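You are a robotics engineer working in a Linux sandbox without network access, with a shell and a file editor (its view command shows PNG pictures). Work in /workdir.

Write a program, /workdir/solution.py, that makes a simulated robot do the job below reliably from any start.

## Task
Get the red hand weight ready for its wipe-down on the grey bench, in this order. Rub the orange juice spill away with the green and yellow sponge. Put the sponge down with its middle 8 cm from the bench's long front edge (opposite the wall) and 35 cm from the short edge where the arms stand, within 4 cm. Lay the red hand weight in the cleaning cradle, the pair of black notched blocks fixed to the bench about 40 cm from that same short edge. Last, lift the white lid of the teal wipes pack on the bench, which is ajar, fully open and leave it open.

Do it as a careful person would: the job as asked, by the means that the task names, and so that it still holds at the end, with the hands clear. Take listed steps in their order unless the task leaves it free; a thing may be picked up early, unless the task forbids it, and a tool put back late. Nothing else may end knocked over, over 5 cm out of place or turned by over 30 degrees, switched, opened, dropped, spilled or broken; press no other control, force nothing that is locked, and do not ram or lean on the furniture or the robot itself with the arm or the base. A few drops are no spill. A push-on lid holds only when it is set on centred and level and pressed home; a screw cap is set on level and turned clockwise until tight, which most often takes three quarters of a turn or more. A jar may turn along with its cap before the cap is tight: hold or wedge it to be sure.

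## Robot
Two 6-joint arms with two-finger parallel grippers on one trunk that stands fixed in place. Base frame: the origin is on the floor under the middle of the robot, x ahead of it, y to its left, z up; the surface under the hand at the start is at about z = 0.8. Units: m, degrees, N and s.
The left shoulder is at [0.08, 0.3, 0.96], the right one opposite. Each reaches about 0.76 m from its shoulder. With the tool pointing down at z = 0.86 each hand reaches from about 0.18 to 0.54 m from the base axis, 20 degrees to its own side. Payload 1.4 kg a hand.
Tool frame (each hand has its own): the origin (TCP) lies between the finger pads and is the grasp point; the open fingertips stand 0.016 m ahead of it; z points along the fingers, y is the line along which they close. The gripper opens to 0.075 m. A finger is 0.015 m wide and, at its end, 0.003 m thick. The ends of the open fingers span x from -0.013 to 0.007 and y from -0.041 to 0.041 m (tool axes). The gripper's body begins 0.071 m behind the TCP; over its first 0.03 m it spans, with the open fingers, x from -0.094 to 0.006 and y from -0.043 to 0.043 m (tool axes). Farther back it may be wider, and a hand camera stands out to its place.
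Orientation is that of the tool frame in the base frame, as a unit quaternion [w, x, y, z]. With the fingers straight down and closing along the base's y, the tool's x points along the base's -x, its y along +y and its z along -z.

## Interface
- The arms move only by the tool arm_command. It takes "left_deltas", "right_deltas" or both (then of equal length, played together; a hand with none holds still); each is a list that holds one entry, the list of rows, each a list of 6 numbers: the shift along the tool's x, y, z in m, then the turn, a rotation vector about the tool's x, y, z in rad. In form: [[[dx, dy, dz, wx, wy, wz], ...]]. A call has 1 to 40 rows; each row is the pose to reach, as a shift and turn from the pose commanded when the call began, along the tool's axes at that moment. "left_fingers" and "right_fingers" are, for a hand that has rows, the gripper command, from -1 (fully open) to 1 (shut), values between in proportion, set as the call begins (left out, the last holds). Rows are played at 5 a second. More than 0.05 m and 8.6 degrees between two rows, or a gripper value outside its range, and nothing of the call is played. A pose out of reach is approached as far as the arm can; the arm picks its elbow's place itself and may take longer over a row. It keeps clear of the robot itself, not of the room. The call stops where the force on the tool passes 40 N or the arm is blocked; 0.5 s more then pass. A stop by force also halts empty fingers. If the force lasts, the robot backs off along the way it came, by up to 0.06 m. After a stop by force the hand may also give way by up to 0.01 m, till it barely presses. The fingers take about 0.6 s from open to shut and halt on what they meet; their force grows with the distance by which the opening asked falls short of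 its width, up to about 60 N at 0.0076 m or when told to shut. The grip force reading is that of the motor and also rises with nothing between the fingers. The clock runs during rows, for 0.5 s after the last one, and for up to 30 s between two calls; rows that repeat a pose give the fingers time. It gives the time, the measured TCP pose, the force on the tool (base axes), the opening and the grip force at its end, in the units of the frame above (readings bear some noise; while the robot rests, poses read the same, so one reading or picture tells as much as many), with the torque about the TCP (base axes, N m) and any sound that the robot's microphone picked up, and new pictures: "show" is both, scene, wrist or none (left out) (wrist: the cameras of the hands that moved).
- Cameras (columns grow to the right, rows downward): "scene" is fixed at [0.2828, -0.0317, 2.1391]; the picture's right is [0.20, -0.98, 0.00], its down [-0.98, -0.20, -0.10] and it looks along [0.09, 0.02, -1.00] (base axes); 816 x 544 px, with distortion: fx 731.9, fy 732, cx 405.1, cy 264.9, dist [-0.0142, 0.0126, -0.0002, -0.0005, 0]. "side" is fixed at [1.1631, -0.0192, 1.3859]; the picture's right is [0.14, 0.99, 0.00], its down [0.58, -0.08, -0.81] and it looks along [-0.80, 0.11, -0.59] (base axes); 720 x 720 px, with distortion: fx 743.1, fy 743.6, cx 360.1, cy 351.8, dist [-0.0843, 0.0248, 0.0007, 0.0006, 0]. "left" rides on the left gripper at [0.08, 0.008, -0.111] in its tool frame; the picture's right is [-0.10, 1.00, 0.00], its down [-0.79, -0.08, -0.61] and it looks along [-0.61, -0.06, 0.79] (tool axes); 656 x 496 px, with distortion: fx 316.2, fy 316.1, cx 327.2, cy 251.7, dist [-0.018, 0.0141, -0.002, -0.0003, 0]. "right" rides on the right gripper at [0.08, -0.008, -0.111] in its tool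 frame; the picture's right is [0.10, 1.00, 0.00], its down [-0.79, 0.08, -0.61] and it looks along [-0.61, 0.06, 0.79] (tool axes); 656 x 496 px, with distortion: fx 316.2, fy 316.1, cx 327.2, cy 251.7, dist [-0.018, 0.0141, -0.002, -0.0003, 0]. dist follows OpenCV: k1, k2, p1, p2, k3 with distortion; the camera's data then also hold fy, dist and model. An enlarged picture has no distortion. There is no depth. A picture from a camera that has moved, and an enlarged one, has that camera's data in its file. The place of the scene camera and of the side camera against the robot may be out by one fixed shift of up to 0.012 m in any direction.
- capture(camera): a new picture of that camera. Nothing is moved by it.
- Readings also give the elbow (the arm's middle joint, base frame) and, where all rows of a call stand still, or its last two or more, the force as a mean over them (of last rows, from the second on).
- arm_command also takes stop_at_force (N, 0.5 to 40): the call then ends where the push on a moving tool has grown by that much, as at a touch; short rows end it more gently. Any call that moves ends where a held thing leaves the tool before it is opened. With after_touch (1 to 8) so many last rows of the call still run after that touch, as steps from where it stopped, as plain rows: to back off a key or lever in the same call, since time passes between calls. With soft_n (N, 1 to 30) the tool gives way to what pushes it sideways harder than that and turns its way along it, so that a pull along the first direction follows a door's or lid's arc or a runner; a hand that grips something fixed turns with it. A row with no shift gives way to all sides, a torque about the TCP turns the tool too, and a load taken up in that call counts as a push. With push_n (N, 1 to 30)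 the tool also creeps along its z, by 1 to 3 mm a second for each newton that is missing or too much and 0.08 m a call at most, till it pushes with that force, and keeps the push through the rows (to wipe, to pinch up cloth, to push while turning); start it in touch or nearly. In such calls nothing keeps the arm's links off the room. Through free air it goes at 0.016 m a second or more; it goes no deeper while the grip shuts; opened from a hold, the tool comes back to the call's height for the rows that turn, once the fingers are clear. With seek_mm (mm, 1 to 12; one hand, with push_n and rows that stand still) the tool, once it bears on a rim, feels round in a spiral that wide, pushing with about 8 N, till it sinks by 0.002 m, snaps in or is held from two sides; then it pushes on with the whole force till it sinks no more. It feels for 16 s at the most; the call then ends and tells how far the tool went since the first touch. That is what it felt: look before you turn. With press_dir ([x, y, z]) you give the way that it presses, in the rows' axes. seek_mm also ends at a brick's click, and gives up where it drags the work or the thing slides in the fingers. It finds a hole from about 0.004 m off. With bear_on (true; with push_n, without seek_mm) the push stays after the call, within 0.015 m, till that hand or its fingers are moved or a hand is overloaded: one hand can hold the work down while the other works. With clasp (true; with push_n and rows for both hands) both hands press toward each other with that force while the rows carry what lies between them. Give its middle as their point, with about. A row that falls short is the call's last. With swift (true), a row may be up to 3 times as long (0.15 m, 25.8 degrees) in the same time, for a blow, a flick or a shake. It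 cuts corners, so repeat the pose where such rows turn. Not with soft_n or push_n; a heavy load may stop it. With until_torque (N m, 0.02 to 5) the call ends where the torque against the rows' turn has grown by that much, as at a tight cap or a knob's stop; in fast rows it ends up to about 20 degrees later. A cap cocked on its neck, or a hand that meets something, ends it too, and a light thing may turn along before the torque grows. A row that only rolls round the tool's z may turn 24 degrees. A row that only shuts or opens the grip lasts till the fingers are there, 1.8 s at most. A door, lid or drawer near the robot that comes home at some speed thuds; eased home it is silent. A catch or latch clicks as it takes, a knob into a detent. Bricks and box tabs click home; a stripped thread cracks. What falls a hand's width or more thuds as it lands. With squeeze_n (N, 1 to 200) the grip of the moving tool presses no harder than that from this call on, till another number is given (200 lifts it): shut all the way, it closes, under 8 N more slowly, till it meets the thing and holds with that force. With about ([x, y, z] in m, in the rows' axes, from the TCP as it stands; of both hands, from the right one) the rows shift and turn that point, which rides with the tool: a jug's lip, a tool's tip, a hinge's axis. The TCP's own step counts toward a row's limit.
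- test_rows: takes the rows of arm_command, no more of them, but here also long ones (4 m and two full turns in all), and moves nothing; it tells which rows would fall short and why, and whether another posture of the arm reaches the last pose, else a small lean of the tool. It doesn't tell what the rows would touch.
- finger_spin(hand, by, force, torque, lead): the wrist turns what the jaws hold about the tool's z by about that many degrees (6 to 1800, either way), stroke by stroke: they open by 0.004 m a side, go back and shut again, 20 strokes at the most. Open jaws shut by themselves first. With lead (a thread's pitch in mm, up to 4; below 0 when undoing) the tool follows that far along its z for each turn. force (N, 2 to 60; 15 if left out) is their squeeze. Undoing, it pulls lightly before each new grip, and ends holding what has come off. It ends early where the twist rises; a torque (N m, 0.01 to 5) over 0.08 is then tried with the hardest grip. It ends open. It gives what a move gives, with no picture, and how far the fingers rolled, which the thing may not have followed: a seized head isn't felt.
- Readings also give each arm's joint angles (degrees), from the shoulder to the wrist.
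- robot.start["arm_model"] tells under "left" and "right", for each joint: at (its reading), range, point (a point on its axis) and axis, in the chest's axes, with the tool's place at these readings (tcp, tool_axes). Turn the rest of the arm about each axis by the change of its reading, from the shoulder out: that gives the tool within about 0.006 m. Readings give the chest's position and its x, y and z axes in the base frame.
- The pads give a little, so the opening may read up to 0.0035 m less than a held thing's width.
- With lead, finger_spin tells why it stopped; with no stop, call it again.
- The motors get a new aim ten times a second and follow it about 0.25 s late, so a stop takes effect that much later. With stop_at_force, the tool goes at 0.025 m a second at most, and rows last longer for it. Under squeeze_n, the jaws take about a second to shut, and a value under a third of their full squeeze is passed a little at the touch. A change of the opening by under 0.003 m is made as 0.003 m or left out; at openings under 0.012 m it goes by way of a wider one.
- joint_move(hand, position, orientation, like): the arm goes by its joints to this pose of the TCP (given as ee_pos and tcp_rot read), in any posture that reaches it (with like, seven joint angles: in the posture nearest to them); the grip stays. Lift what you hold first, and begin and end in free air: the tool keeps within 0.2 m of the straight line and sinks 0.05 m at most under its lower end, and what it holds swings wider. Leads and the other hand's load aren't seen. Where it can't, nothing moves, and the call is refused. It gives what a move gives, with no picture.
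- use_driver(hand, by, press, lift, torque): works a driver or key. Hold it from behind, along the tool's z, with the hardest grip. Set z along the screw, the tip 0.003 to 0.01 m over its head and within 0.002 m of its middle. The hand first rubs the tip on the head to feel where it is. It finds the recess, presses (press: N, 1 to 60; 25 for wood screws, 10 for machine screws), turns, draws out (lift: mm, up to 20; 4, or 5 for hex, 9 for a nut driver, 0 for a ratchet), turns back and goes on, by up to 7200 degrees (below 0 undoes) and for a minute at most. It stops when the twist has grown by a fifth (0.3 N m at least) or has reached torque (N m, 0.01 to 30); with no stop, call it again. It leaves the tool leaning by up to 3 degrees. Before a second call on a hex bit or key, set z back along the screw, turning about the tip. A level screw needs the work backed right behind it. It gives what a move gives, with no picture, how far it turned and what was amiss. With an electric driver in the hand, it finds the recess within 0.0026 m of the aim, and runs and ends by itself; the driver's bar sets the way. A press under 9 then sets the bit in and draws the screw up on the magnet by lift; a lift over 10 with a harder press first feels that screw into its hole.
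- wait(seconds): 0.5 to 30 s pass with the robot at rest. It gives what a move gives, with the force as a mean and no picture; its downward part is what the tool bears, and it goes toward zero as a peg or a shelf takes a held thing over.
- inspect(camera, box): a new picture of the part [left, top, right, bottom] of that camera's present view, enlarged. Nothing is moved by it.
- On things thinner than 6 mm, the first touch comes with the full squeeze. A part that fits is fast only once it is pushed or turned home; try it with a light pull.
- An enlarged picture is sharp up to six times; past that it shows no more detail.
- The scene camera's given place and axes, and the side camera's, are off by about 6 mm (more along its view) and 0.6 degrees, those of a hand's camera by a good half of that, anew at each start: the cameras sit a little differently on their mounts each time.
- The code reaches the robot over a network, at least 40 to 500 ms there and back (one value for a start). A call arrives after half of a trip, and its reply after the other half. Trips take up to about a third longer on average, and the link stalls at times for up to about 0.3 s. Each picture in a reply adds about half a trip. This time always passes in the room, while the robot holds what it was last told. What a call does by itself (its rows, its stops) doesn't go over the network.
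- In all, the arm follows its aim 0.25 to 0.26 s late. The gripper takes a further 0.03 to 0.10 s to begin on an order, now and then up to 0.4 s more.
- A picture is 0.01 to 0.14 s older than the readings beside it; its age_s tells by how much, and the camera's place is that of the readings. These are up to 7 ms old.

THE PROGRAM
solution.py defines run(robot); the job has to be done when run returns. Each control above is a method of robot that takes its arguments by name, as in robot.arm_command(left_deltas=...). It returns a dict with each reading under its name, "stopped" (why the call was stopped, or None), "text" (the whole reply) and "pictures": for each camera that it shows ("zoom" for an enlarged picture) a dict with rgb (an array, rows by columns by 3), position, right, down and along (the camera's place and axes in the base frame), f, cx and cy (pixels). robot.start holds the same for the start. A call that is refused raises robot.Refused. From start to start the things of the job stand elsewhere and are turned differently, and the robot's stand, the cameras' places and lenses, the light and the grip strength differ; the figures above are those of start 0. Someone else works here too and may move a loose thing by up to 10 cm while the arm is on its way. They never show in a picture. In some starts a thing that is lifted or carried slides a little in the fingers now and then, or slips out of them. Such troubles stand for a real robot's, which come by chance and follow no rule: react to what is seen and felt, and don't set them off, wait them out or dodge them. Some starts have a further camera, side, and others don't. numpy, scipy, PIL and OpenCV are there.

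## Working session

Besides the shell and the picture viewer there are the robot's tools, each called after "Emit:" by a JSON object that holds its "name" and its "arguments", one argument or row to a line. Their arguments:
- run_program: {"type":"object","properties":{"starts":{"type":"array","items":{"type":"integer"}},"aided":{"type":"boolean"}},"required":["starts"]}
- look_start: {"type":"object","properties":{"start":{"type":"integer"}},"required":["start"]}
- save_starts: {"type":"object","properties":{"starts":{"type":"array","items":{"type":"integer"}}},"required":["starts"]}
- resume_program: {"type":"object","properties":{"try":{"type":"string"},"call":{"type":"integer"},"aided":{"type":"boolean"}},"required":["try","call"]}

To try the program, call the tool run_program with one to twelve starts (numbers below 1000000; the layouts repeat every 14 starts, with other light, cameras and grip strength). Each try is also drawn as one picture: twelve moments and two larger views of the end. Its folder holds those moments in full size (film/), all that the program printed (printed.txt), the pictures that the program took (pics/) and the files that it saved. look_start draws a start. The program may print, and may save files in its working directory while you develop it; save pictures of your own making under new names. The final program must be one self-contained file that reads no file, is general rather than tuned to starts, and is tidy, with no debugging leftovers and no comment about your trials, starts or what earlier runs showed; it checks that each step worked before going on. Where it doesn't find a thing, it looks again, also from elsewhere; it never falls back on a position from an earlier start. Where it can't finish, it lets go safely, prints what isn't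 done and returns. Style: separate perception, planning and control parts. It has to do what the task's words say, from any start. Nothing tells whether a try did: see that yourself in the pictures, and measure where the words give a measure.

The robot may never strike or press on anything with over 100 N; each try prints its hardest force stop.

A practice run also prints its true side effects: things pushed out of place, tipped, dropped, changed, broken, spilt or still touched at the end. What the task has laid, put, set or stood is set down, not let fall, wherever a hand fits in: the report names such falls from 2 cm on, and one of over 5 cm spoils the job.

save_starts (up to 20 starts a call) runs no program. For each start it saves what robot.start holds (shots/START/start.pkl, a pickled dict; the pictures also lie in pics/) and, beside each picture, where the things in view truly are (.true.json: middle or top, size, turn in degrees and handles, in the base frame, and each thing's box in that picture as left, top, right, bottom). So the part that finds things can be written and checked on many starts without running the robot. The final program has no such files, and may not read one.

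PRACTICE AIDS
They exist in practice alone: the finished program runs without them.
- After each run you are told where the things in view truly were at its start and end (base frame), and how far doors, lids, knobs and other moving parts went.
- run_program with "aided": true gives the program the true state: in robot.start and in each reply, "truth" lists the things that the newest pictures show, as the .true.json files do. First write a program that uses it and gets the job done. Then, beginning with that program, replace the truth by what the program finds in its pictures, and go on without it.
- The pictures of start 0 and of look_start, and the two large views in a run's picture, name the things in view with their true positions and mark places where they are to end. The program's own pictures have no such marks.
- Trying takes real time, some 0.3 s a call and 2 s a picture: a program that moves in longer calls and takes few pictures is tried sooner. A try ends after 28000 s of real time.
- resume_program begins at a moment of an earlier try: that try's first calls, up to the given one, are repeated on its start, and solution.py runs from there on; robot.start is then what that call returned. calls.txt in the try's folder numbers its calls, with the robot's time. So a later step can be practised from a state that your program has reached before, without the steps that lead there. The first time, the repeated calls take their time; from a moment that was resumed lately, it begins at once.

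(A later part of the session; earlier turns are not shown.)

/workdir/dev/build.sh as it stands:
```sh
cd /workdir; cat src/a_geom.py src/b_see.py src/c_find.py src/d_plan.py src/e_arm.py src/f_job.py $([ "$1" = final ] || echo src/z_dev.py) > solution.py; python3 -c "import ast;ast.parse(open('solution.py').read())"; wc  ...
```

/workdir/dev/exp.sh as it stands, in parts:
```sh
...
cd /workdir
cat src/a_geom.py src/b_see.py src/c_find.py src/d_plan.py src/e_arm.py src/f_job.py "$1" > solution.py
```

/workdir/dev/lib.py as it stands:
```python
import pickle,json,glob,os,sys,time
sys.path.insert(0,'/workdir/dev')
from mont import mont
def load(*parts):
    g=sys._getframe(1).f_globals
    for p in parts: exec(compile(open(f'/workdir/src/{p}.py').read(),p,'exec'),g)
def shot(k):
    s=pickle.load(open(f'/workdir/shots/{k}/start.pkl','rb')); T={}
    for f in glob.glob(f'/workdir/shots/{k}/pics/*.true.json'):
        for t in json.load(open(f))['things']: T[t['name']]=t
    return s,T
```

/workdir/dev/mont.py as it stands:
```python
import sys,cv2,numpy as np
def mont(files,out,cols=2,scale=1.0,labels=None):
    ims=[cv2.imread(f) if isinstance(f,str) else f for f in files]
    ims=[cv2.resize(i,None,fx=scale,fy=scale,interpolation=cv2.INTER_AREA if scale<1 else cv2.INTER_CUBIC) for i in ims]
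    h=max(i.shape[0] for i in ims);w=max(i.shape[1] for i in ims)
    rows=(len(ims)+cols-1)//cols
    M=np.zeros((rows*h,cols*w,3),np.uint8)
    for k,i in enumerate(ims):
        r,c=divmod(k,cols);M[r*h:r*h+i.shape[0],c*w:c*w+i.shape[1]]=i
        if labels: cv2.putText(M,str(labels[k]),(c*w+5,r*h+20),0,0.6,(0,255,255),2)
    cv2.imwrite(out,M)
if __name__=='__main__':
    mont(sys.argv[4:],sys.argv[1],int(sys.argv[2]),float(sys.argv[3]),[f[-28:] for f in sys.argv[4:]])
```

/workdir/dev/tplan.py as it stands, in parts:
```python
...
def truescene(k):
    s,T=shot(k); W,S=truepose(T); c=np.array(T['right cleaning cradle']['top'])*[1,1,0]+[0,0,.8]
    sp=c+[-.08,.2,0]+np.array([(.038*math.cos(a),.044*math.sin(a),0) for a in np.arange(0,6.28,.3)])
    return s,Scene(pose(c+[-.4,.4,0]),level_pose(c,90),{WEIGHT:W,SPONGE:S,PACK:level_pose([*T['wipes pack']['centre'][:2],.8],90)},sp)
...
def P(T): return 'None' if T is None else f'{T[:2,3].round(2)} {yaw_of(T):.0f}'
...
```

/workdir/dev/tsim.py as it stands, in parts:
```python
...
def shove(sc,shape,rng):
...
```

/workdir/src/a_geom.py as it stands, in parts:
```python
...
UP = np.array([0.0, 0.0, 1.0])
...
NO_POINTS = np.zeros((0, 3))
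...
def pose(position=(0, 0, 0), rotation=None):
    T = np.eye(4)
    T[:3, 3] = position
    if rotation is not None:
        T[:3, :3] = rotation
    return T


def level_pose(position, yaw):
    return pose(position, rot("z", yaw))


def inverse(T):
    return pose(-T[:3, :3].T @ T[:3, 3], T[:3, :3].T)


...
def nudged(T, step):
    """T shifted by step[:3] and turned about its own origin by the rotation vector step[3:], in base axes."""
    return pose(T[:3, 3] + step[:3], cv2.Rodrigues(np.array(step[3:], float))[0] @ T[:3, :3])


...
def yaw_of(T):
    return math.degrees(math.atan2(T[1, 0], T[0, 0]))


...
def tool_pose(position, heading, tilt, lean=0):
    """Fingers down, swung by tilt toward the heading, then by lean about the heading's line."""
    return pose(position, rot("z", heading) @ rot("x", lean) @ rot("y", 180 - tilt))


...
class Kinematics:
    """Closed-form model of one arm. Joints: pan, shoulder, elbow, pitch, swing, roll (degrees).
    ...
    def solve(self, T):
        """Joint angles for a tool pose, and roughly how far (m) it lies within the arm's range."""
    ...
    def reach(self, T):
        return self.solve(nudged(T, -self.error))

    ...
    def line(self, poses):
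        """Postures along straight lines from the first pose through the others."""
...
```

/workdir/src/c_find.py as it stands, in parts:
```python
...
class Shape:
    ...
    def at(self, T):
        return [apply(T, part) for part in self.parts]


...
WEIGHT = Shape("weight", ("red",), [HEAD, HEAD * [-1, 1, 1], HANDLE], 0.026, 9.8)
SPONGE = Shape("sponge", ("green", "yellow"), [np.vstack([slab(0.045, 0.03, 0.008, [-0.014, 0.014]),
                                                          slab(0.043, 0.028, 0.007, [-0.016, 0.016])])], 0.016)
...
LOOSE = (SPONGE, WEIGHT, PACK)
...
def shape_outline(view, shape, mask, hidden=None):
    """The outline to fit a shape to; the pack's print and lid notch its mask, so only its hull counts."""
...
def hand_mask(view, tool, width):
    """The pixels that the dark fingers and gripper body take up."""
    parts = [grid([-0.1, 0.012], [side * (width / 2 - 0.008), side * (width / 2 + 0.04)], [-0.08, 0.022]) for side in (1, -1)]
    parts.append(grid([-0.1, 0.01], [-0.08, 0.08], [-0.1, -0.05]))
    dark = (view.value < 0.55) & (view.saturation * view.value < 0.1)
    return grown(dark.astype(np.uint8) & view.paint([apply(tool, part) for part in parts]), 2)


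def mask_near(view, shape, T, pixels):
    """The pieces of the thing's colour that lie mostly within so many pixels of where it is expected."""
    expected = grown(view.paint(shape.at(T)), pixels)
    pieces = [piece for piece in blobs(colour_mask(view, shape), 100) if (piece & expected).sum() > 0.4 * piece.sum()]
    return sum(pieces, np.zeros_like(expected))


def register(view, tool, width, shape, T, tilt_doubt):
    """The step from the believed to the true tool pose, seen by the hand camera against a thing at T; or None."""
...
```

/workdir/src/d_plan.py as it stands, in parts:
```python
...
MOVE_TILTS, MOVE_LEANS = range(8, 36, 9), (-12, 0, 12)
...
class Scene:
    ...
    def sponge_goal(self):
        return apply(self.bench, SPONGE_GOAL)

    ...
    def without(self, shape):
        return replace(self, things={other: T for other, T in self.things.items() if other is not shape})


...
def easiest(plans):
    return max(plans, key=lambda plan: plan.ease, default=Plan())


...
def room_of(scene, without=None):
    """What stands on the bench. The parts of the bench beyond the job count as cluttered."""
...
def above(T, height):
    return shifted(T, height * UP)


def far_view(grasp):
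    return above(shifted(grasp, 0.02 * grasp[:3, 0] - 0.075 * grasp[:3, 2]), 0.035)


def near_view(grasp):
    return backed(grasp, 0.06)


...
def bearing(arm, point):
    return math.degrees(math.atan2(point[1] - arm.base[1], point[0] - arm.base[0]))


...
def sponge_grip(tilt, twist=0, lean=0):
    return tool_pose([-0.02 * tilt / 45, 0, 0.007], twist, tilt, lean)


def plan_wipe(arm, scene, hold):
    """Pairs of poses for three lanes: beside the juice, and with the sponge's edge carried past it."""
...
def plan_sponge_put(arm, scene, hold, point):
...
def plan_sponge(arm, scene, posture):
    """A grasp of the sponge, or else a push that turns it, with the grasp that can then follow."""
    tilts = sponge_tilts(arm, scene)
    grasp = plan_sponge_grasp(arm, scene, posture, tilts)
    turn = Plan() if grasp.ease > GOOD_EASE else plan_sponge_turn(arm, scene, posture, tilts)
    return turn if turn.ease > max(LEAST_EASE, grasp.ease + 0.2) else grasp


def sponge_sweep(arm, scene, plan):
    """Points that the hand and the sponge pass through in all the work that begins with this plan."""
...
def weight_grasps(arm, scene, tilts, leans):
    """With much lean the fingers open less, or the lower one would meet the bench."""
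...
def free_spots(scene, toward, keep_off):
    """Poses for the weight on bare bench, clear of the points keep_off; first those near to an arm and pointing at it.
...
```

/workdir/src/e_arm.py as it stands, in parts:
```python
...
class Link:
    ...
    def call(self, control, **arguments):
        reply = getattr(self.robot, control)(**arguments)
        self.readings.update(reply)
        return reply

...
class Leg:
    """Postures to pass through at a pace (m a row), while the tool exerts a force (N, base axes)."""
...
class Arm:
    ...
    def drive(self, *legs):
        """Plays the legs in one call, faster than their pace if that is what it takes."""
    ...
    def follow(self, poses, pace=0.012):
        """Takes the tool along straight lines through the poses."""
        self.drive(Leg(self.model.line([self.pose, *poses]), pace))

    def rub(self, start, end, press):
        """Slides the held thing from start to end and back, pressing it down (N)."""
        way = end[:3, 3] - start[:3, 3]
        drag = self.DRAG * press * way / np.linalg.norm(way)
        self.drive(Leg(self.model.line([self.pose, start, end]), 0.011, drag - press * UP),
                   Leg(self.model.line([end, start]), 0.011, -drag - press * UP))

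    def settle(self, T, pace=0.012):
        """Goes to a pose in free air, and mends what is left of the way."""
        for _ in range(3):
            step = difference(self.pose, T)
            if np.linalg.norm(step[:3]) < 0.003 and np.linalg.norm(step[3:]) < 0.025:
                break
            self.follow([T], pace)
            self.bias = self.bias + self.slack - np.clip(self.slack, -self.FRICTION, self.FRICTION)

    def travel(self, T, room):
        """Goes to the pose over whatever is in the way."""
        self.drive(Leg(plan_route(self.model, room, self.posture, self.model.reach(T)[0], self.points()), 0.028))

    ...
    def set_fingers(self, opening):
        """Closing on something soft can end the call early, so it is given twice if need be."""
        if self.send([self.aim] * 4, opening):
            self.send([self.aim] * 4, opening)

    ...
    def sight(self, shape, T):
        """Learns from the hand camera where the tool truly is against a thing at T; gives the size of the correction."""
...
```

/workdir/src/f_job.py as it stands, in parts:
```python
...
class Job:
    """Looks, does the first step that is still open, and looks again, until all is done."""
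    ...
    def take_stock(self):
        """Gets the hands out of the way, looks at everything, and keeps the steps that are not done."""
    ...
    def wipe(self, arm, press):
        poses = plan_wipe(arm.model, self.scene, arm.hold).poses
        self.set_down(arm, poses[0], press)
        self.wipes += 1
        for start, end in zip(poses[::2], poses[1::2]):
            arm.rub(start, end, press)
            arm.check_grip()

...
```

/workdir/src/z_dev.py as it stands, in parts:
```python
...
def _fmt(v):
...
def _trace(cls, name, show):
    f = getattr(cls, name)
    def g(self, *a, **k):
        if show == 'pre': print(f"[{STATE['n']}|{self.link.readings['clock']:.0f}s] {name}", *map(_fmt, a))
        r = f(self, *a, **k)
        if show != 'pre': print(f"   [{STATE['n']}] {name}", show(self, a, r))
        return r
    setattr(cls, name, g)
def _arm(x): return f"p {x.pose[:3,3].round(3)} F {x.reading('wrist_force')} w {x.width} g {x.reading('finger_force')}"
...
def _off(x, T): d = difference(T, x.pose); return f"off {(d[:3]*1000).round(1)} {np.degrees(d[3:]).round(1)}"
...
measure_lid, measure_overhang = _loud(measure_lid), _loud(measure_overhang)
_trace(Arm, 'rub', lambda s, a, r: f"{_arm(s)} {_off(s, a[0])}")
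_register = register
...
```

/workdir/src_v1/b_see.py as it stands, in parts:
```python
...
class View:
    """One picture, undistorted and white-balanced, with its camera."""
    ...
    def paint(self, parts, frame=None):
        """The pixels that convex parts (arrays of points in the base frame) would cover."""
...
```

```bash
cd /workdir/dev; cat > t11.py <<'E'
from tsim import *
def setup(seed):
    k=seed%14
    rng=random.Random(seed); s,sc=truescene(k); L,R=Kinematics(s,'left'),Kinematics(s,'right')
    for K in (L,R): K.error=np.r_[[rng.gauss(0,.009) for _ in range(3)],[rng.gauss(0,.04) for _ in range(3)]]
    when=rng.choice(['S','W0','W1','P'])
    if when=='S': sc=shove(sc,SPONGE,rng)
    if when=='W0': sc=shove(sc,WEIGHT,rng)
    ql=L.solve(tool_pose([.3,.5,1],40,20))[0]
    return sc,L,R,ql
if __name__=='__main__':
  for seed in map(int,sys.argv[1:]):
    sc,L,R,ql=setup(seed); bare=sc.without(WEIGHT)
    print('==',seed,'layout',seed%14,'errL',(L.error[:3]*1000).round(),np.degrees(L.error[3:]).round(),'S',P(sc.things[SPONGE]),'W',P(sc.things[WEIGHT]))
    for nm,c in (('full',sc),('bare',bare)):
        print(nm,'put',{t:round(float(plan_sponge_put(L,c,inverse(sponge_grip(t)),c.sponge_goal()).ease),2) for t in range(10,46,5)})
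        print(nm,'wipe',{t:round(float(plan_wipe(L,c,inverse(sponge_grip(t))).ease),2) for t in range(10,46,5)})
    gs=list(weight_grasps(L,sc,MOVE_TILTS,MOVE_LEANS)); print('weight grasps',len(gs),round(easiest(gs).ease,2))
    fr=plan_sponge(L,bare,ql)
    if fr.ease>0:
        sp=list(free_spots(sc,R,sponge_sweep(L,bare,fr))); print('spots',len(sp),'of',len(list(free_spots(sc,R,NO_POINTS))),[P(t) for t in sp[:5]])
E
python3 t11.py 50 122 136 192 35 40 65 149 219 250 264 120
```

```text
== 50 layout 8 errL [-7.  0. -4.] [-1. -6.  1.] S [0.57 0.16] -7 W [0.38 0.1 ] 113
full put {10: -6.3, 15: -5.39, 20: -4.46, 25: -3.52, 30: -2.58, 35: -1.65, 40: -0.12, 45: 0.8}
full wipe {10: -4.51, 15: -3.98, 20: -3.46, 25: -2.86, 30: -2.17, 35: -1.38, 40: -1.21, 45: -0.2}
bare put {10: -6.3, 15: -5.39, 20: -4.46, 25: -3.52, 30: -2.58, 35: -1.65, 40: -0.12, 45: 0.8}
bare wipe {10: -4.51, 15: -3.98, 20: -3.46, 25: -2.86, 30: -2.17, 35: -1.38, 40: -1.21, 45: -0.2}
weight grasps 12 0.99
== 122 layout 10 errL [-12.  -1.  -7.] [ 5. -0. -4.] S [0.68 0.26] -81 W [0.44 0.24] 103
full put {10: -4.95, 15: -4.03, 20: -3.09, 25: -2.15, 30: -1.22, 35: 0.3, 40: 0.98, 45: 1.0}
full wipe {10: -2.39, 15: -1.89, 20: -1.41, 25: -1.07, 30: -1.09, 35: 0.22, 40: 0.41, 45: 0.05}
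bare put {10: -4.95, 15: -4.03, 20: -3.09, 25: -2.15, 30: -1.22, 35: 0.3, 40: 0.98, 45: 1.0}
bare wipe {10: -2.39, 15: -1.89, 20: -1.41, 25: -1.07, 30: -1.09, 35: 0.22, 40: 0.85, 45: 0.88}
weight grasps 12 0.99
== 136 layout 10 errL [-10.  -5. -14.] [ 2. -1.  1.] S [0.68 0.26] -81 W [0.48 0.27] 103
full put {10: -5.07, 15: -4.15, 20: -3.21, 25: -2.28, 30: -1.34, 35: 0.15, 40: 0.67, 45: 0.7}
full wipe {10: -2.56, 15: -2.02, 20: -1.49, 25: -1.14, 30: -1.21, 35: -0.01, 40: 0.41, 45: -0.28}
bare put {10: -5.07, 15: -4.15, 20: -3.21, 25: -2.28, 30: -1.34, 35: 0.15, 40: 0.85, 45: 1.0}
bare wipe {10: -2.56, 15: -2.02, 20: -1.49, 25: -1.14, 30: -1.21, 35: 0.1, 40: 0.84, 45: 0.88}
weight grasps 11 0.94
== 192 layout 10 errL [ -5.   5. -21.] [ 1. -1.  2.] S [0.68 0.26] -81 W [0.48 0.27] 103
full put {10: -5.0, 15: -4.08, 20: -3.15, 25: -2.21, 30: -1.27, 35: 0.19, 40: 0.71, 45: 0.7}
full wipe {10: -2.55, 15: -2.01, 20: -1.48, 25: -1.1, 30: -1.17, 35: -0.01, 40: 0.41, 45: -0.28}
bare put {10: -5.0, 15: -4.08, 20: -3.15, 25: -2.21, 30: -1.27, 35: 0.19, 40: 0.89, 45: 1.0}
bare wipe {10: -2.55, 15: -2.01, 20: -1.48, 25: -1.1, 30: -1.17, 35: 0.06, 40: 0.84, 45: 0.88}
weight grasps 11 0.94
== 35 layout 7 errL [-14.  -5.  -0.] [-5. -1.  6.] S [0.44 0.17] 61 W [0.36 0.15] -84
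full put {10: -3.52, 15: -2.6, 20: -1.67, 25: -1.12, 30: 0.76, 35: 1.0, 40: 1.0, 45: 1.0}
full wipe {10: -1.55, 15: -1.22, 20: -1.28, 25: -1.15, 30: 0.1, 35: 0.84, 40: 0.68, 45: 0.84}
bare put {10: -3.52, 15: -2.6, 20: -1.67, 25: -1.12, 30: 0.76, 35: 1.0, 40: 1.0, 45: 1.0}
bare wipe {10: -1.55, 15: -1.22, 20: -1.28, 25: -1.15, 30: 0.1, 35: 0.84, 40: 0.99, 45: 0.99}
weight grasps 0 -inf
spots 4 of 291 ['[0.33 0.16] 96', '[0.33 0.18] 97', '[ 0.61 -0.12] 0', '[ 0.63 -0.12] -0']
== 40 layout 12 errL [-18.   5.   7.] [ 0.  3. -1.] S [0.42 0.25] -71 W [0.45 0.1 ] 12
full put {10: -4.75, 15: -3.81, 20: -2.87, 25: -1.94, 30: -1.26, 35: 0.55, 40: 1.0, 45: 1.0}
full wipe {10: -2.63, 15: -2.12, 20: -1.61, 25: -1.08, 30: -1.31, 35: -0.1, 40: 0.07, 45: -0.15}
bare put {10: -4.75, 15: -3.81, 20: -2.87, 25: -1.94, 30: -1.26, 35: 0.55, 40: 1.0, 45: 1.0}
bare wipe {10: -2.63, 15: -2.12, 20: -1.61, 25: -1.08, 30: -1.31, 35: -0.1, 40: 0.8, 45: 0.99}
weight grasps 12 0.99
spots 3 of 536 ['[ 0.66 -0.1 ] 0', '[ 0.68 -0.1 ] -0', '[ 0.7 -0.1] -1']
== 65 layout 9 errL [-6.  4.  5.] [-2. -3. -1.] S [0.39 0.16] 61 W [0.42 0.05] 180
full put {10: -3.87, 15: -2.94, 20: -2.01, 25: -1.18, 30: 0.45, 35: 1.0, 40: 1.0, 45: 1.0}
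full wipe {10: -2.24, 15: -1.73, 20: -1.23, 25: -1.3, 30: -1.54, 35: 0.23, 40: 0.22, 45: 0.33}
bare put {10: -3.87, 15: -2.94, 20: -2.01, 25: -1.18, 30: 0.45, 35: 1.0, 40: 1.0, 45: 1.0}
bare wipe {10: -2.24, 15: -1.73, 20: -1.23, 25: -1.3, 30: -1.54, 35: 0.23, 40: 0.85, 45: 0.99}
weight grasps 11 0.99
spots 4 of 462 ['[ 0.57 -0.19] 72', '[ 0.61 -0.17] 13', '[ 0.61 -0.15] -3', '[ 0.63 -0.15] -3']
== 149 layout 9 errL [6. 3. 2.] [ 1.  1. -3.] S [0.39 0.16] 61 W [0.48 0.06] 180
full put {10: -2.67, 15: -1.74, 20: -1.05, 25: 0.69, 30: 1.0, 35: 1.0, 40: 1.0, 45: 1.0}
full wipe {10: -1.07, 15: -1.19, 20: -1.47, 25: -1.24, 30: -0.58, 35: -0.36, 40: -0.54, 45: -0.56}
bare put {10: -2.67, 15: -1.74, 20: -1.05, 25: 0.69, 30: 1.0, 35: 1.0, 40: 1.0, 45: 1.0}
bare wipe {10: -1.07, 15: -1.19, 20: -1.47, 25: -1.24, 30: 0.52, 35: 0.85, 40: 0.99, 45: 0.99}
weight grasps 11 0.99
spots 6 of 464 ['[ 0.55 -0.25] 96', '[ 0.55 -0.23] 98', '[ 0.57 -0.19] 72', '[ 0.61 -0.17] 13', '[ 0.61 -0.15] -3']
== 219 layout 9 errL [-3. -8. 14.] [1. 1. 1.] S [0.39 0.16] 61 W [0.47 0.04] 180
full put {10: -2.73, 15: -1.8, 20: -1.1, 25: 0.69, 30: 1.0, 35: 1.0, 40: 1.0, 45: 1.0}
full wipe {10: -1.06, 15: -1.29, 20: -1.48, 25: -0.43, 30: -0.09, 35: 0.01, 40: -0.23, 45: -0.58}
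bare put {10: -2.73, 15: -1.8, 20: -1.1, 25: 0.69, 30: 1.0, 35: 1.0, 40: 1.0, 45: 1.0}
bare wipe {10: -1.06, 15: -1.29, 20: -1.48, 25: -0.29, 30: 0.62, 35: 0.85, 40: 0.99, 45: 0.99}
weight grasps 11 0.99
spots 6 of 464 ['[ 0.55 -0.25] 96', '[ 0.55 -0.23] 98', '[ 0.57 -0.19] 72', '[ 0.61 -0.17] 13', '[ 0.61 -0.15] -3']
== 250 layout 12 errL [-16.  14.  -3.] [-0.  2.  0.] S [0.42 0.25] -71 W [0.41 0.09] 12
full put {10: -5.09, 15: -4.16, 20: -3.22, 25: -2.28, 30: -1.35, 35: 0.18, 40: 0.86, 45: 1.0}
full wipe {10: -3.03, 15: -2.52, 20: -2.01, 25: -1.4, 30: -1.13, 35: -1.33, 40: -0.31, 45: 0.15}
bare put {10: -5.09, 15: -4.16, 20: -3.22, 25: -2.28, 30: -1.35, 35: 0.18, 40: 0.86, 45: 1.0}
bare wipe {10: -3.03, 15: -2.52, 20: -2.01, 25: -1.4, 30: -1.13, 35: -1.33, 40: 0.42, 45: 0.85}
weight grasps 12 0.99
spots 2 of 532 ['[ 0.68 -0.1 ] -0', '[ 0.7 -0.1] -1']
== 264 layout 12 errL [-10.  -9. -10.] [-1. -2.  4.] S [0.42 0.25] -71 W [0.41 0.09] 12
full put {10: -5.39, 15: -4.47, 20: -3.54, 25: -2.61, 30: -1.67, 35: -1.04, 40: 0.75, 45: 1.0}
full wipe {10: -3.25, 15: -2.66, 20: -2.09, 25: -1.46, 30: -1.3, 35: -1.58, 40: -0.28, 45: 0.03}
bare put {10: -5.39, 15: -4.47, 20: -3.54, 25: -2.61, 30: -1.67, 35: -1.04, 40: 0.75, 45: 1.0}
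bare wipe {10: -3.25, 15: -2.66, 20: -2.09, 25: -1.46, 30: -1.3, 35: -1.58, 40: 0.32, 45: 0.9}
weight grasps 12 0.99
spots 2 of 532 ['[ 0.68 -0.1 ] -0', '[ 0.7 -0.1] -1']
== 120 layout 8 errL [-6. -1. 12.] [-1. -5. -3.] S [0.55 0.1 ] -7 W [0.38 0.1 ] 113
full put {10: -5.9, 15: -4.98, 20: -4.05, 25: -3.11, 30: -2.17, 35: -1.24, 40: 0.33, 45: 1.0}
full wipe {10: -4.09, 15: -3.61, 20: -3.13, 25: -2.56, 30: -1.89, 35: -1.22, 40: -1.31, 45: 0.27}
bare put {10: -5.9, 15: -4.98, 20: -4.05, 25: -3.11, 30: -2.17, 35: -1.24, 40: 0.33, 45: 1.0}
bare wipe {10: -4.09, 15: -3.61, 20: -3.13, 25: -2.56, 30: -1.89, 35: -1.22, 40: -1.31, 45: 0.27}
weight grasps 12 0.99
spots 2 of 139 ['[ 0.66 -0.17] 12', '[ 0.66 -0.15] -4']
```

```bash
cd /workdir; cat dev/exp.sh; python3 - <<'E'
def sub(f,a,b):
    s=open(f).read(); assert s.count(a)==1,(f,a,s.count(a)); open(f,'w').write(s.replace(a,b))
def cut(f,a,b,new):
    s=open(f).read(); i=s.index(a); j=s.index(b,i); open(f,'w').write(s[:i]+new+s[j:])
cut('src/e_arm.py','    def rub(','    def settle','''    def slide(self, poses, press):
        """Presses down (N) at the first pose, and goes on through the others against the bench's drag."""
        legs = [Leg(self.model.line([self.pose, poses[0]]), 0.011, -press * UP)]
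        for A, B in zip(poses, poses[1:]):
            way = B[:3, 3] - A[:3, 3]
            legs.append(Leg(self.model.line([A, B]), 0.011, press * (self.DRAG * way / np.linalg.norm(way) - UP)))
        self.drive(*legs)

''')
sub('src/f_job.py','arm.rub(start, end, press)','arm.slide([start, end, start], press)')
sub('src/z_dev.py','''_trace(Arm, 'rub', lambda s, a, r: f"{_arm(s)} {_off(s, a[0])}")''','''_trace(Arm, 'slide', lambda s, a, r: f"{_arm(s)} {_off(s, a[0][-1])}")''')
E
cat > src/x_drag.py <<'E'


def _run(robot):
    job = Job(robot); arm = job.left
    job.take_stock()
    for shift, turn, tilt, press in (([-0.07, 0, 0], 30, 48, 2.5), ([0.06, 0, 0], -25, 35, 2.5), ([-0.05, 0.02, 0], 0, 45, 1.5)):
        sponge = job.scene.things[SPONGE]
        touch = tool_pose(sponge[:3, 3] + [0, 0, 0.016], bearing(arm.model, sponge[:3, 3]) - turn / 2, tilt) @ pose([-0.008, 0, -0.016])
        after = level_pose(sponge[:3, 3] + shift, yaw_of(sponge) + turn)
        end = after @ inverse(sponge) @ touch
        print('reach', arm.model.reach(touch)[1], arm.model.reach(end)[1], 'want', _fmt(after))
        arm.set_fingers(0.06)
        arm.travel(far_view(touch), room_of(job.scene))
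        job.sight(arm, SPONGE)
        arm.settle(near_view(touch))
        job.sight(arm, SPONGE)
        arm.set_fingers(0.04)
        arm.settle(above(touch, 0.012))
        arm.slide([touch, end], press)
        job.link.call('capture', camera='left')
        arm.follow([above(arm.pose, 0.04)])
        job.take_stock()
E
cat src/a_geom.py src/b_see.py src/c_find.py src/d_plan.py src/e_arm.py src/f_job.py src/z_dev.py src/x_drag.py > solution.py
```

```text
#!/bin/sh
# usage: sh dev/exp.sh src/x_foo.py : library + experiment tail
cd /workdir
cat src/a_geom.py src/b_see.py src/c_find.py src/d_plan.py src/e_arm.py src/f_job.py "$1" > solution.py
```

Emit:
{"name": "run_program", "arguments": {
  "starts": [6],
  "aided": true
}}

```text
start 6: the program ran to its end; ended at 15 s after 7 calls; force stops 0; side effects: sponge was laid on the spill, not wiped over it; picture: runs/016_start6/film.png
truly, at the start (base frame, m): sponge middle [0.673, 0.244, 0.816]; cleaning bench top top [1.03, -0.09, 0.8], turned 90.0 degrees; hand weight middle [0.431, 0.118, 0.826], turned 36.0 degrees; right cleaning cradle top [0.73, -0.11, 0.804], turned 90.0 degrees; bench wipes pack lid middle [0.487, -0.095, 0.873], turned to 30.0 degrees (shut 0.0, open 150.0); paper cup middle [0.41, -0.38, 0.856], turned 90.0 degrees; dial middle [0.53, -0.38, 0.848], turned to 0.0 degrees (shut 0.0, open 355.0); kitchen timer middle [0.53, -0.38, 0.817], turned -180.0 degrees; wet wipe middle [0.48, -0.095, 0.834], its own corners [[0.498, -0.015, 0.833], [0.462, -0.015, 0.834], [0.462, -0.175, 0.834], [0.498, -0.175, 0.833]], 39% lying open; wipes pack middle [0.48, -0.095, 0.823], turned 180.0 degrees; right bench drawer middle [0.627, 0.12, 0.66], slid to 0.0 (shut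 0.0, open 0.36)
truly, at the end (base frame, m): sponge middle [0.673, 0.244, 0.816]; cleaning bench top top [1.03, -0.09, 0.8], turned 90.0 degrees; hand weight middle [0.431, 0.118, 0.826], turned 36.0 degrees; right cleaning cradle top [0.73, -0.11, 0.804], turned 90.0 degrees; bench wipes pack lid middle [0.487, -0.095, 0.873], turned to 30.0 degrees (shut 0.0, open 150.0); paper cup middle [0.41, -0.38, 0.856], turned 90.0 degrees; right bench drawer middle [0.627, 0.12, 0.66], slid to 0.0 (shut 0.0, open 0.36); dial middle [0.53, -0.38, 0.848], turned to 0.0 degrees (shut 0.0, open 355.0); kitchen timer middle [0.53, -0.38, 0.817], turned -180.0 degrees; wet wipe middle [0.48, -0.095, 0.834], its own corners [[0.498, -0.015, 0.833], [0.462, -0.015, 0.834], [0.462, -0.175, 0.834], [0.498, -0.175, 0.833]], 39% lying open; wipes pack middle [0.48, -0.095, 0.823], turned 180.0 degrees
truly, parts that move: bench wipes pack lid turns from 0 (shut) to 150 (open) degrees: 30 at the start, 30 to 30 on the way, 30 at the end; dial turns from 0 (shut) to 355 (open) degrees: 0 at the start, 0 to 0 on the way, 0 at the end; right bench drawer slides from 0 (shut) to 360 (open) mm: 0 at the start, 0 to 0 on the way, 0 at the end
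   [3] survey sponge T([0.675, 0.227, 0.816] yaw 95) weight T([0.432, 0.101, 0.826] yaw 126) pack T([0.48, -0.115, 0.8] yaw 90) cradle T([0.731, -0.131, 0.8] yaw 90) goal [0.682 0.194]
   [3] look_for_spill (array([0.075, 0.088]), array([0.652, 0.074]))
reach 0.059534179915044394 0.11062679532979736 want T([0.605, 0.227, 0.816] yaw 125)
   register failed
Traceback (most recent call last):
  File "solution.py", line 1467, in run
    try: _run(robot)
         ~~~~^^^^^^^
  File "solution.py", line 1484, in _run
    job.sight(arm, SPONGE)
    ~~~~~~~~~^^^^^^^^^^^^^
  File "solution.py", line 1219, in sight
    return arm.sight(shape, self.scene.things[shape])
           ~~~~~~~~~^^^^^^^^^^^^^^^^^^^^^^^^^^^^^^^^^
  File "solution.py", line 1421, in g
    r = f(self, *a, **k)
  File "solution.py", line 1122, in sight
    raise Setback(f"the {shape.name} is not where it was seen")
<run_path>.Setback: the sponge is not where it was seen
calls 7 real 35
```

```bash
cd /workdir/dev; cat > showreg.py <<'E'
from lib import *
load('a_geom','b_see','c_find','d_plan')
class U(pickle.Unpickler):
    def find_class(self,m,n):
        try: return super().find_class(m,n)
        except Exception: return object
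L=U(open(f'../runs/{sys.argv[1]}/log.pkl','rb')).load()
ims=[]
for i,e in enumerate(L):
    if e.get('kind')=='reg' and (len(sys.argv)==2 or str(e['n']) in sys.argv[2:]):
        cap=[x for x in L[:i] if x.get('kind')=='capture'][-1]; v=View(cap['pictures'][cap['args']['camera']]); v.frame=e['frame']
        shape={s.name:s for s in LOOSE}[e['shape']]
        im=np.clip(v.rgb*140,0,255).astype(np.uint8)
        step=register(v,e['tool'],e['width'],shape,e['T'],e['doubt']); print(e['n'],e['step'],step)
        cv2.drawContours(im,cv2.findContours(v.paint(shape.at(e['T'])),0,1)[0],-1,(255,0,255),1)
        if step is not None: cv2.drawContours(im,cv2.findContours(v.paint(shape.at(e['T']),nudged(e['tool'],step)@inverse(e['tool'])@v.frame),0,1)[0],-1,(0,255,255),1)
        for p in shape_outline(v,shape,mask_near(v,shape,e['T'],50),hand_mask(v,e['tool'],e['width'])): im[int(p[1]),int(p[0])]=(255,255,255)
        ims.append(im)
while len(ims)%3 and len(ims)>3: ims.append(ims[0]*0)
cv2.imwrite('/tmp/r.png',np.vstack([np.hstack(ims[i:i+3]) for i in range(0,len(ims),3)])[...,::-1])
E
python3 showreg.py 016_start6
```

```text
7 None None
```

View /tmp/r.png

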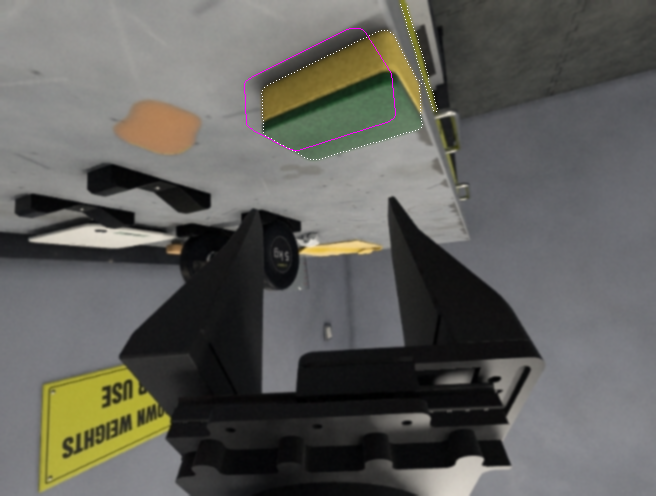

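```bash
cd /workdir; ls; ls src dev runs; wc -l src/*; cat dev/build.sh
```

```text
dev
pics
runs
shots
solution.py
src
src_v1
start0
dev:
build.sh
calib.pkl
calib.py
calib2.py
col.py
droop.py
exp.sh
fit1.py
fit2.py
fit3.py
lib.py
m1.png
m2.png
m3.png
mont.py
mount.pkl
packview.py
reach.py
reach2.py
seg.py
showcalls.py
showlanded.py
showlid.py
showlog.py
showreg.py
t10.py
t11.py
t2.py
t3.py
t4.py
t5.py
t6.py
t7.py
t8.py
t9.py
tab.py
tfind.py
tips.py
tips2.py
tplan.py
tsim.py

runs:
002_start0
003_start0
003_start8
004_start8
005_start8
006_start6
007_start10
007_start9
008_start1
009_start1
010_start1
011_start1
012_start1
013_start1
013_start13
013_start3
014_start10
014_start5
014_start8
015_start11
015_start12
015_start2
015_start4
015_start7
016_start6

src:
a_geom.py
b_see.py
c_find.py
d_plan.py
e_arm.py
f_job.py
x_ctl0.py
x_drag.py
x_e1.py
x_e2.py
x_e3.py
x_e4.py
x_e5.py
x_e6.py
x_reg.py
z_dev.py
  167 src/a_geom.py
  100 src/b_see.py
  266 src/c_find.py
  366 src/d_plan.py
  226 src/e_arm.py
  276 src/f_job.py
   59 src/x_ctl0.py
   22 src/x_drag.py
   14 src/x_e1.py
   28 src/x_e2.py
   45 src/x_e3.py
   43 src/x_e4.py
   29 src/x_e5.py
   27 src/x_e6.py
   41 src/x_reg.py
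   69 src/z_dev.py
 1778 total
cd /workdir; cat src/a_geom.py src/b_see.py src/c_find.py src/d_plan.py src/e_arm.py src/f_job.py $([ "$1" = final ] || echo src/z_dev.py) > solution.py; python3 -c "import ast;ast.parse(open('solution.py').read())"; wc -l solution.py
```

```bash
cd /workdir; cat src/a_geom.py src/b_see.py
```

```text
import collections
import itertools
import math
from dataclasses import dataclass, replace

import cv2
import numpy as np
from scipy.optimize import least_squares
from scipy.spatial.transform import Rotation

UP = np.array([0.0, 0.0, 1.0])
BENCH_Z = 0.8
NO_POINTS = np.zeros((0, 3))


# ---------------------------------------------------------------- geometry

def rot(axis, degrees):
    c, s = math.cos(math.radians(degrees)), math.sin(math.radians(degrees))
    if axis == "x":
        return np.array([[1, 0, 0], [0, c, -s], [0, s, c]])
    if axis == "y":
        return np.array([[c, 0, s], [0, 1, 0], [-s, 0, c]])
    return np.array([[c, -s, 0], [s, c, 0], [0, 0, 1]])


def pose(position=(0, 0, 0), rotation=None):
    T = np.eye(4)
    T[:3, 3] = position
    if rotation is not None:
        T[:3, :3] = rotation
    return T


def level_pose(position, yaw):
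    return pose(position, rot("z", yaw))


def inverse(T):
    return pose(-T[:3, :3].T @ T[:3, 3], T[:3, :3].T)


def apply(T, points):
    return np.asarray(points) @ T[:3, :3].T + T[:3, 3]


def shifted(T, shift):
    return pose(T[:3, 3] + shift, T[:3, :3])


def nudged(T, step):
    """T shifted by step[:3] and turned about its own origin by the rotation vector step[3:], in base axes."""
    return pose(T[:3, 3] + step[:3], cv2.Rodrigues(np.array(step[3:], float))[0] @ T[:3, :3])


def difference(A, B):
    """The step that nudges A onto B."""
    return np.r_[B[:3, 3] - A[:3, 3], Rotation.from_matrix(B[:3, :3] @ A[:3, :3].T).as_rotvec()]


def yaw_of(T):
    return math.degrees(math.atan2(T[1, 0], T[0, 0]))


def wrap(degrees, period=360.0):
    return (degrees + period / 2) % period - period / 2


def grid(xs, ys, zs):
    return np.array(list(itertools.product(xs, ys, zs)), float)


def between(a, b, count):
    return np.linspace(np.asarray(a, float), np.asarray(b, float), count)


def near_patch(rim, point, margin):
    """Whether a point lies, seen from above, within a margin of the convex patch that the rim's points span."""
    hull = cv2.convexHull(np.float32(1000 * rim[:, :2]))
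    return cv2.pointPolygonTest(hull, (1000 * point[0], 1000 * point[1]), True) > -1000 * margin


def tool_pose(position, heading, tilt, lean=0):
    """Fingers down, swung by tilt toward the heading, then by lean about the heading's line."""
    return pose(position, rot("z", heading) @ rot("x", lean) @ rot("y", 180 - tilt))


def backed(T, distance):
    """The tool pose T drawn back along its fingers."""
    return shifted(T, -distance * T[:3, 2])


class Kinematics:
    """Closed-form model of one arm. Joints: pan, shoulder, elbow, pitch, swing, roll (degrees).

    error is the step from the tool's pose as read to its pose among the things as the cameras place them."""

    SOFTNESS = np.array([0.72, 0.72, 0.72, 5.73, 5.73, 5.73])  # degrees per N m

    def __init__(self, start, side):
        model = start["arm_model"][side]
        chest = pose(start["chest position"], np.array(start["chest axes"]).T)
        p = apply(chest, model["point"])
        tool = chest @ pose(model["tcp"], np.array(model["tool_axes"]).T)
        swing_axis = chest[:3, :3] @ model["axis"][5]
        wrist = p[5] + swing_axis * ((p[6] - p[5]) @ swing_axis)
        self.base = np.array([p[0, 0], p[0, 1], p[1, 2]])
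        self.lead = np.linalg.norm(p[1] - self.base)
        self.upper, self.fore, self.drop = (np.linalg.norm(b - a) for a, b in ((p[1], p[3]), (p[3], p[4]), (p[4], wrist)))
        bend = math.degrees(math.acos((p[3] - p[1]) @ (p[4] - p[3]) / self.upper / self.fore))
        self.straight = model["at"][3] - bend
        self.tip = tool[:3, :3].T @ (tool[:3, 3] - wrist)
        span = np.array(model["range"])
        self.low = np.array([-140, span[1, 0], self.straight, span[4, 0], span[5, 0] - 90, span[6, 0]])
        self.high = np.array([140, span[1, 1], span[3, 1], span[4, 1], span[5, 1] - 90, span[6, 1]])
        self.error = np.zeros(6)

    def forward(self, q):
        slopes = np.radians([q[1], q[1] + q[2] - self.straight, q[1] + q[2] + q[3]])
        lengths = np.array([self.upper, self.fore, self.drop])
        wrist = self.base + rot("z", q[0]) @ [self.lead + lengths @ np.sin(slopes), 0, lengths @ np.cos(slopes)]
        R = rot("z", q[0]) @ rot("y", q[1] + q[2] + q[3]) @ rot("x", q[4]) @ rot("z", q[5])
        return pose(wrist + R @ self.tip, R)

    def solve(self, T):
        """Joint angles for a tool pose, and roughly how far (m) it lies within the arm's range."""
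        w = T[:3, 3] - T[:3, :3] @ self.tip - self.base
        pan = math.degrees(math.atan2(w[1], w[0]))
        M = rot("z", -pan) @ T[:3, :3]
        pitch = math.atan2(M[0, 2], M[2, 2]) % (2 * math.pi)
        out = math.hypot(w[0], w[1]) - self.lead - self.drop * math.sin(pitch)
        up = w[2] - self.drop * math.cos(pitch)
        cosine = (out ** 2 + up ** 2 - self.upper ** 2 - self.fore ** 2) / (2 * self.upper * self.fore)
        bend = math.acos(min(1.0, max(-1.0, cosine)))
        shoulder = math.atan2(out, up) - math.atan2(self.fore * math.sin(bend), self.upper + self.fore * math.cos(bend))
        shoulder, elbow = math.degrees(shoulder), math.degrees(bend) + self.straight
        swing = -math.degrees(math.asin(min(1.0, max(-1.0, M[1, 2]))))
        q = np.array([pan, shoulder, elbow, math.degrees(pitch) - shoulder - elbow, swing,
                      math.degrees(math.atan2(M[1, 0], M[1, 1]))])
        room = np.minimum(q - self.low, self.high - q)
        return q, min(self.upper + self.fore - math.hypot(out, up), 0.0015 * room.min() if bend else 0.0)

    def raised(self, q, z):
        """The posture q with the shoulder turned up until the TCP is at least at the height z."""
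        x, _, h = rot("z", -q[0]) @ (self.forward(q)[:3, 3] - self.base) - [self.lead, 0, 0]
        turn = math.asin(min(1.0, (z - self.base[2]) / math.hypot(x, h))) - math.atan2(h, x)
        return q - [0, max(0.0, math.degrees(turn)), 0, 0, 0, 0]

    def sag(self, q, force):
        """The turn of the joints' aim with which the TCP exerts a force (N, base axes) and stays where it is."""
        levers = np.array([self.forward(q + turn)[:3, 3] for turn in np.eye(6)]) - self.forward(q)[:3, 3]
        return self.SOFTNESS * (levers @ force) / math.radians(1)

    def reach(self, T):
        return self.solve(nudged(T, -self.error))

    def place(self, q):
        return nudged(self.forward(q), self.error)

    def line(self, poses):
        """Postures along straight lines from the first pose through the others."""
        postures = []
        for A, B in zip(poses, poses[1:]):
            step = difference(A, B)
            shares = np.linspace(0, 1, 2 + int(np.linalg.norm(step[:3]) / 0.008))[1:]
            postures += [self.reach(nudged(A, share * step))[0] for share in shares]
        return postures


# ---------------------------------------------------------------- perception: pictures and outlines

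# name: hue range (degrees), least saturation, least chroma as a share of the bench's brightness
COLOURS = {
    "red": (-22, 13, 0.45, 0.20),
    "orange": (15, 42, 0.16, 0.14),
    "yellow": (36, 75, 0.33, 0.09),
    "green": (75, 165, 0.11, 0.06),
    "teal": (168, 202, 0.38, 0.20),
}


class View:
    """One picture, undistorted and white-balanced, with its camera."""

    def __init__(self, picture):
        axes = np.column_stack([picture["right"], picture["down"], picture["along"]])
        self.frame = pose(picture["position"], Rotation.from_matrix(axes).as_matrix())
        self.focal = np.array([picture["f"], picture.get("fy", picture["f"])], float)
        self.centre = np.array([picture["cx"], picture["cy"]], float)
        rgb = np.asarray(picture["rgb"], np.float32)
        self.valid = np.ones(rgb.shape[:2], np.uint8)
        if picture.get("dist") is not None:
            K = np.array([[self.focal[0], 0, self.centre[0]], [0, self.focal[1], self.centre[1]], [0, 0, 1]])
            maps = cv2.initUndistortRectifyMap(K, np.array(picture["dist"], float), None, K, rgb.shape[1::-1], cv2.CV_32FC1)
            rgb = cv2.remap(rgb, *maps, cv2.INTER_LINEAR, borderMode=cv2.BORDER_REPLICATE)
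            self.valid = cv2.remap(self.valid, *maps, cv2.INTER_NEAREST)
        rgb = cv2.GaussianBlur(rgb, (0, 0), 0.9)
        sample = rgb[::4, ::4].reshape(-1, 3)
        grey = sample[np.ptp(sample, axis=1) < 0.3 * sample.max(axis=1)]
        level = grey.mean(axis=1)
        low, high = np.percentile(level, [70, 92])
        self.rgb = rgb / np.median(grey[(level >= low) & (level <= high)], axis=0).astype(np.float32)
        self.hue, self.saturation, self.value = cv2.split(cv2.cvtColor(self.rgb, cv2.COLOR_RGB2HSV))

    def project(self, points, frame=None):
        local = apply(inverse(self.frame if frame is None else frame), points)
        return local[..., :2] / np.maximum(local[..., 2:], 0.01) * self.focal + self.centre

    def on_plane(self, pixels, z):
        pixels = np.asarray(pixels, float)
        rays = np.concatenate([(pixels - self.centre) / self.focal, np.ones_like(pixels[..., :1])], -1) @ self.frame[:3, :3].T
        return self.frame[:3, 3] + rays * (z - self.frame[2, 3]) / np.minimum(rays[..., 2:], -1e-3)

    def mask(self, *colours):
        found = np.zeros(self.valid.shape, bool)
        for name in colours:
            if name == "black":
                found |= self.value < 0.42
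                continue
            low, high, saturation, chroma = COLOURS[name]
            found |= (((self.hue - low) % 360 <= high - low) & (self.saturation > saturation)
                      & (self.saturation * self.value > chroma))
        return cv2.morphologyEx(found.astype(np.uint8) & self.valid, cv2.MORPH_OPEN, np.ones((3, 3), np.uint8))

    def paint(self, parts, frame=None):
        """The pixels that convex parts (arrays of points in the base frame) would cover."""
        canvas = np.zeros(self.valid.shape, np.uint8)
        for part in parts:
            corners = np.clip(self.project(part, frame), -1e4, 1e4)
            cv2.fillConvexPoly(canvas, cv2.convexHull(np.round(corners).astype(np.int32)), 1)
        return canvas


def grown(mask, pixels):
    return cv2.dilate(mask, cv2.getStructuringElement(cv2.MORPH_ELLIPSE, (2 * pixels + 1,) * 2))


def blobs(mask, least=25):
    """The mask's connected pieces with their holes filled, largest first."""
    contours = cv2.findContours(mask, cv2.RETR_EXTERNAL, cv2.CHAIN_APPROX_SIMPLE)[0]
    for contour in sorted(contours, key=cv2.contourArea, reverse=True):
        if cv2.contourArea(contour) >= least:
            yield cv2.drawContours(np.zeros_like(mask), [contour], -1, 1, cv2.FILLED)


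def outline(view, mask, hidden=None, most=220):
    """Points on the mask's border, but for those where the picture ends or something stands in front."""
    blind = 1 - view.valid
    blind[[0, -1]] = 1
    blind[:, [0, -1]] = 1
    blind = grown(blind if hidden is None else blind | hidden, 3)
    contours = cv2.findContours(mask, cv2.RETR_EXTERNAL, cv2.CHAIN_APPROX_NONE)[0]
    points = np.vstack([c[:, 0] for c in contours] + [np.zeros((0, 2), int)])
    points = points[blind[points[:, 1], points[:, 0]] == 0]
    return points[::len(points) // most + 1].astype(float)


def outline_misfit(view, points, parts, frame=None):
    """Signed distances (pixels) from outline points to the silhouette of convex parts."""
    distances = []
    for part in parts:
        corners = view.project(part, frame)
        corners = corners[cv2.convexHull(corners.astype(np.float32), returnPoints=False)[:, 0]]
        edges = np.roll(corners, -1, axis=0) - corners
        normals = edges[:, ::-1] * [1, -1] / (np.linalg.norm(edges, axis=1, keepdims=True) + 1e-9)
        distances.append((points @ normals.T - (corners * normals).sum(axis=1)).max(axis=1))
    return np.min(distances, axis=0) + 0.5
```

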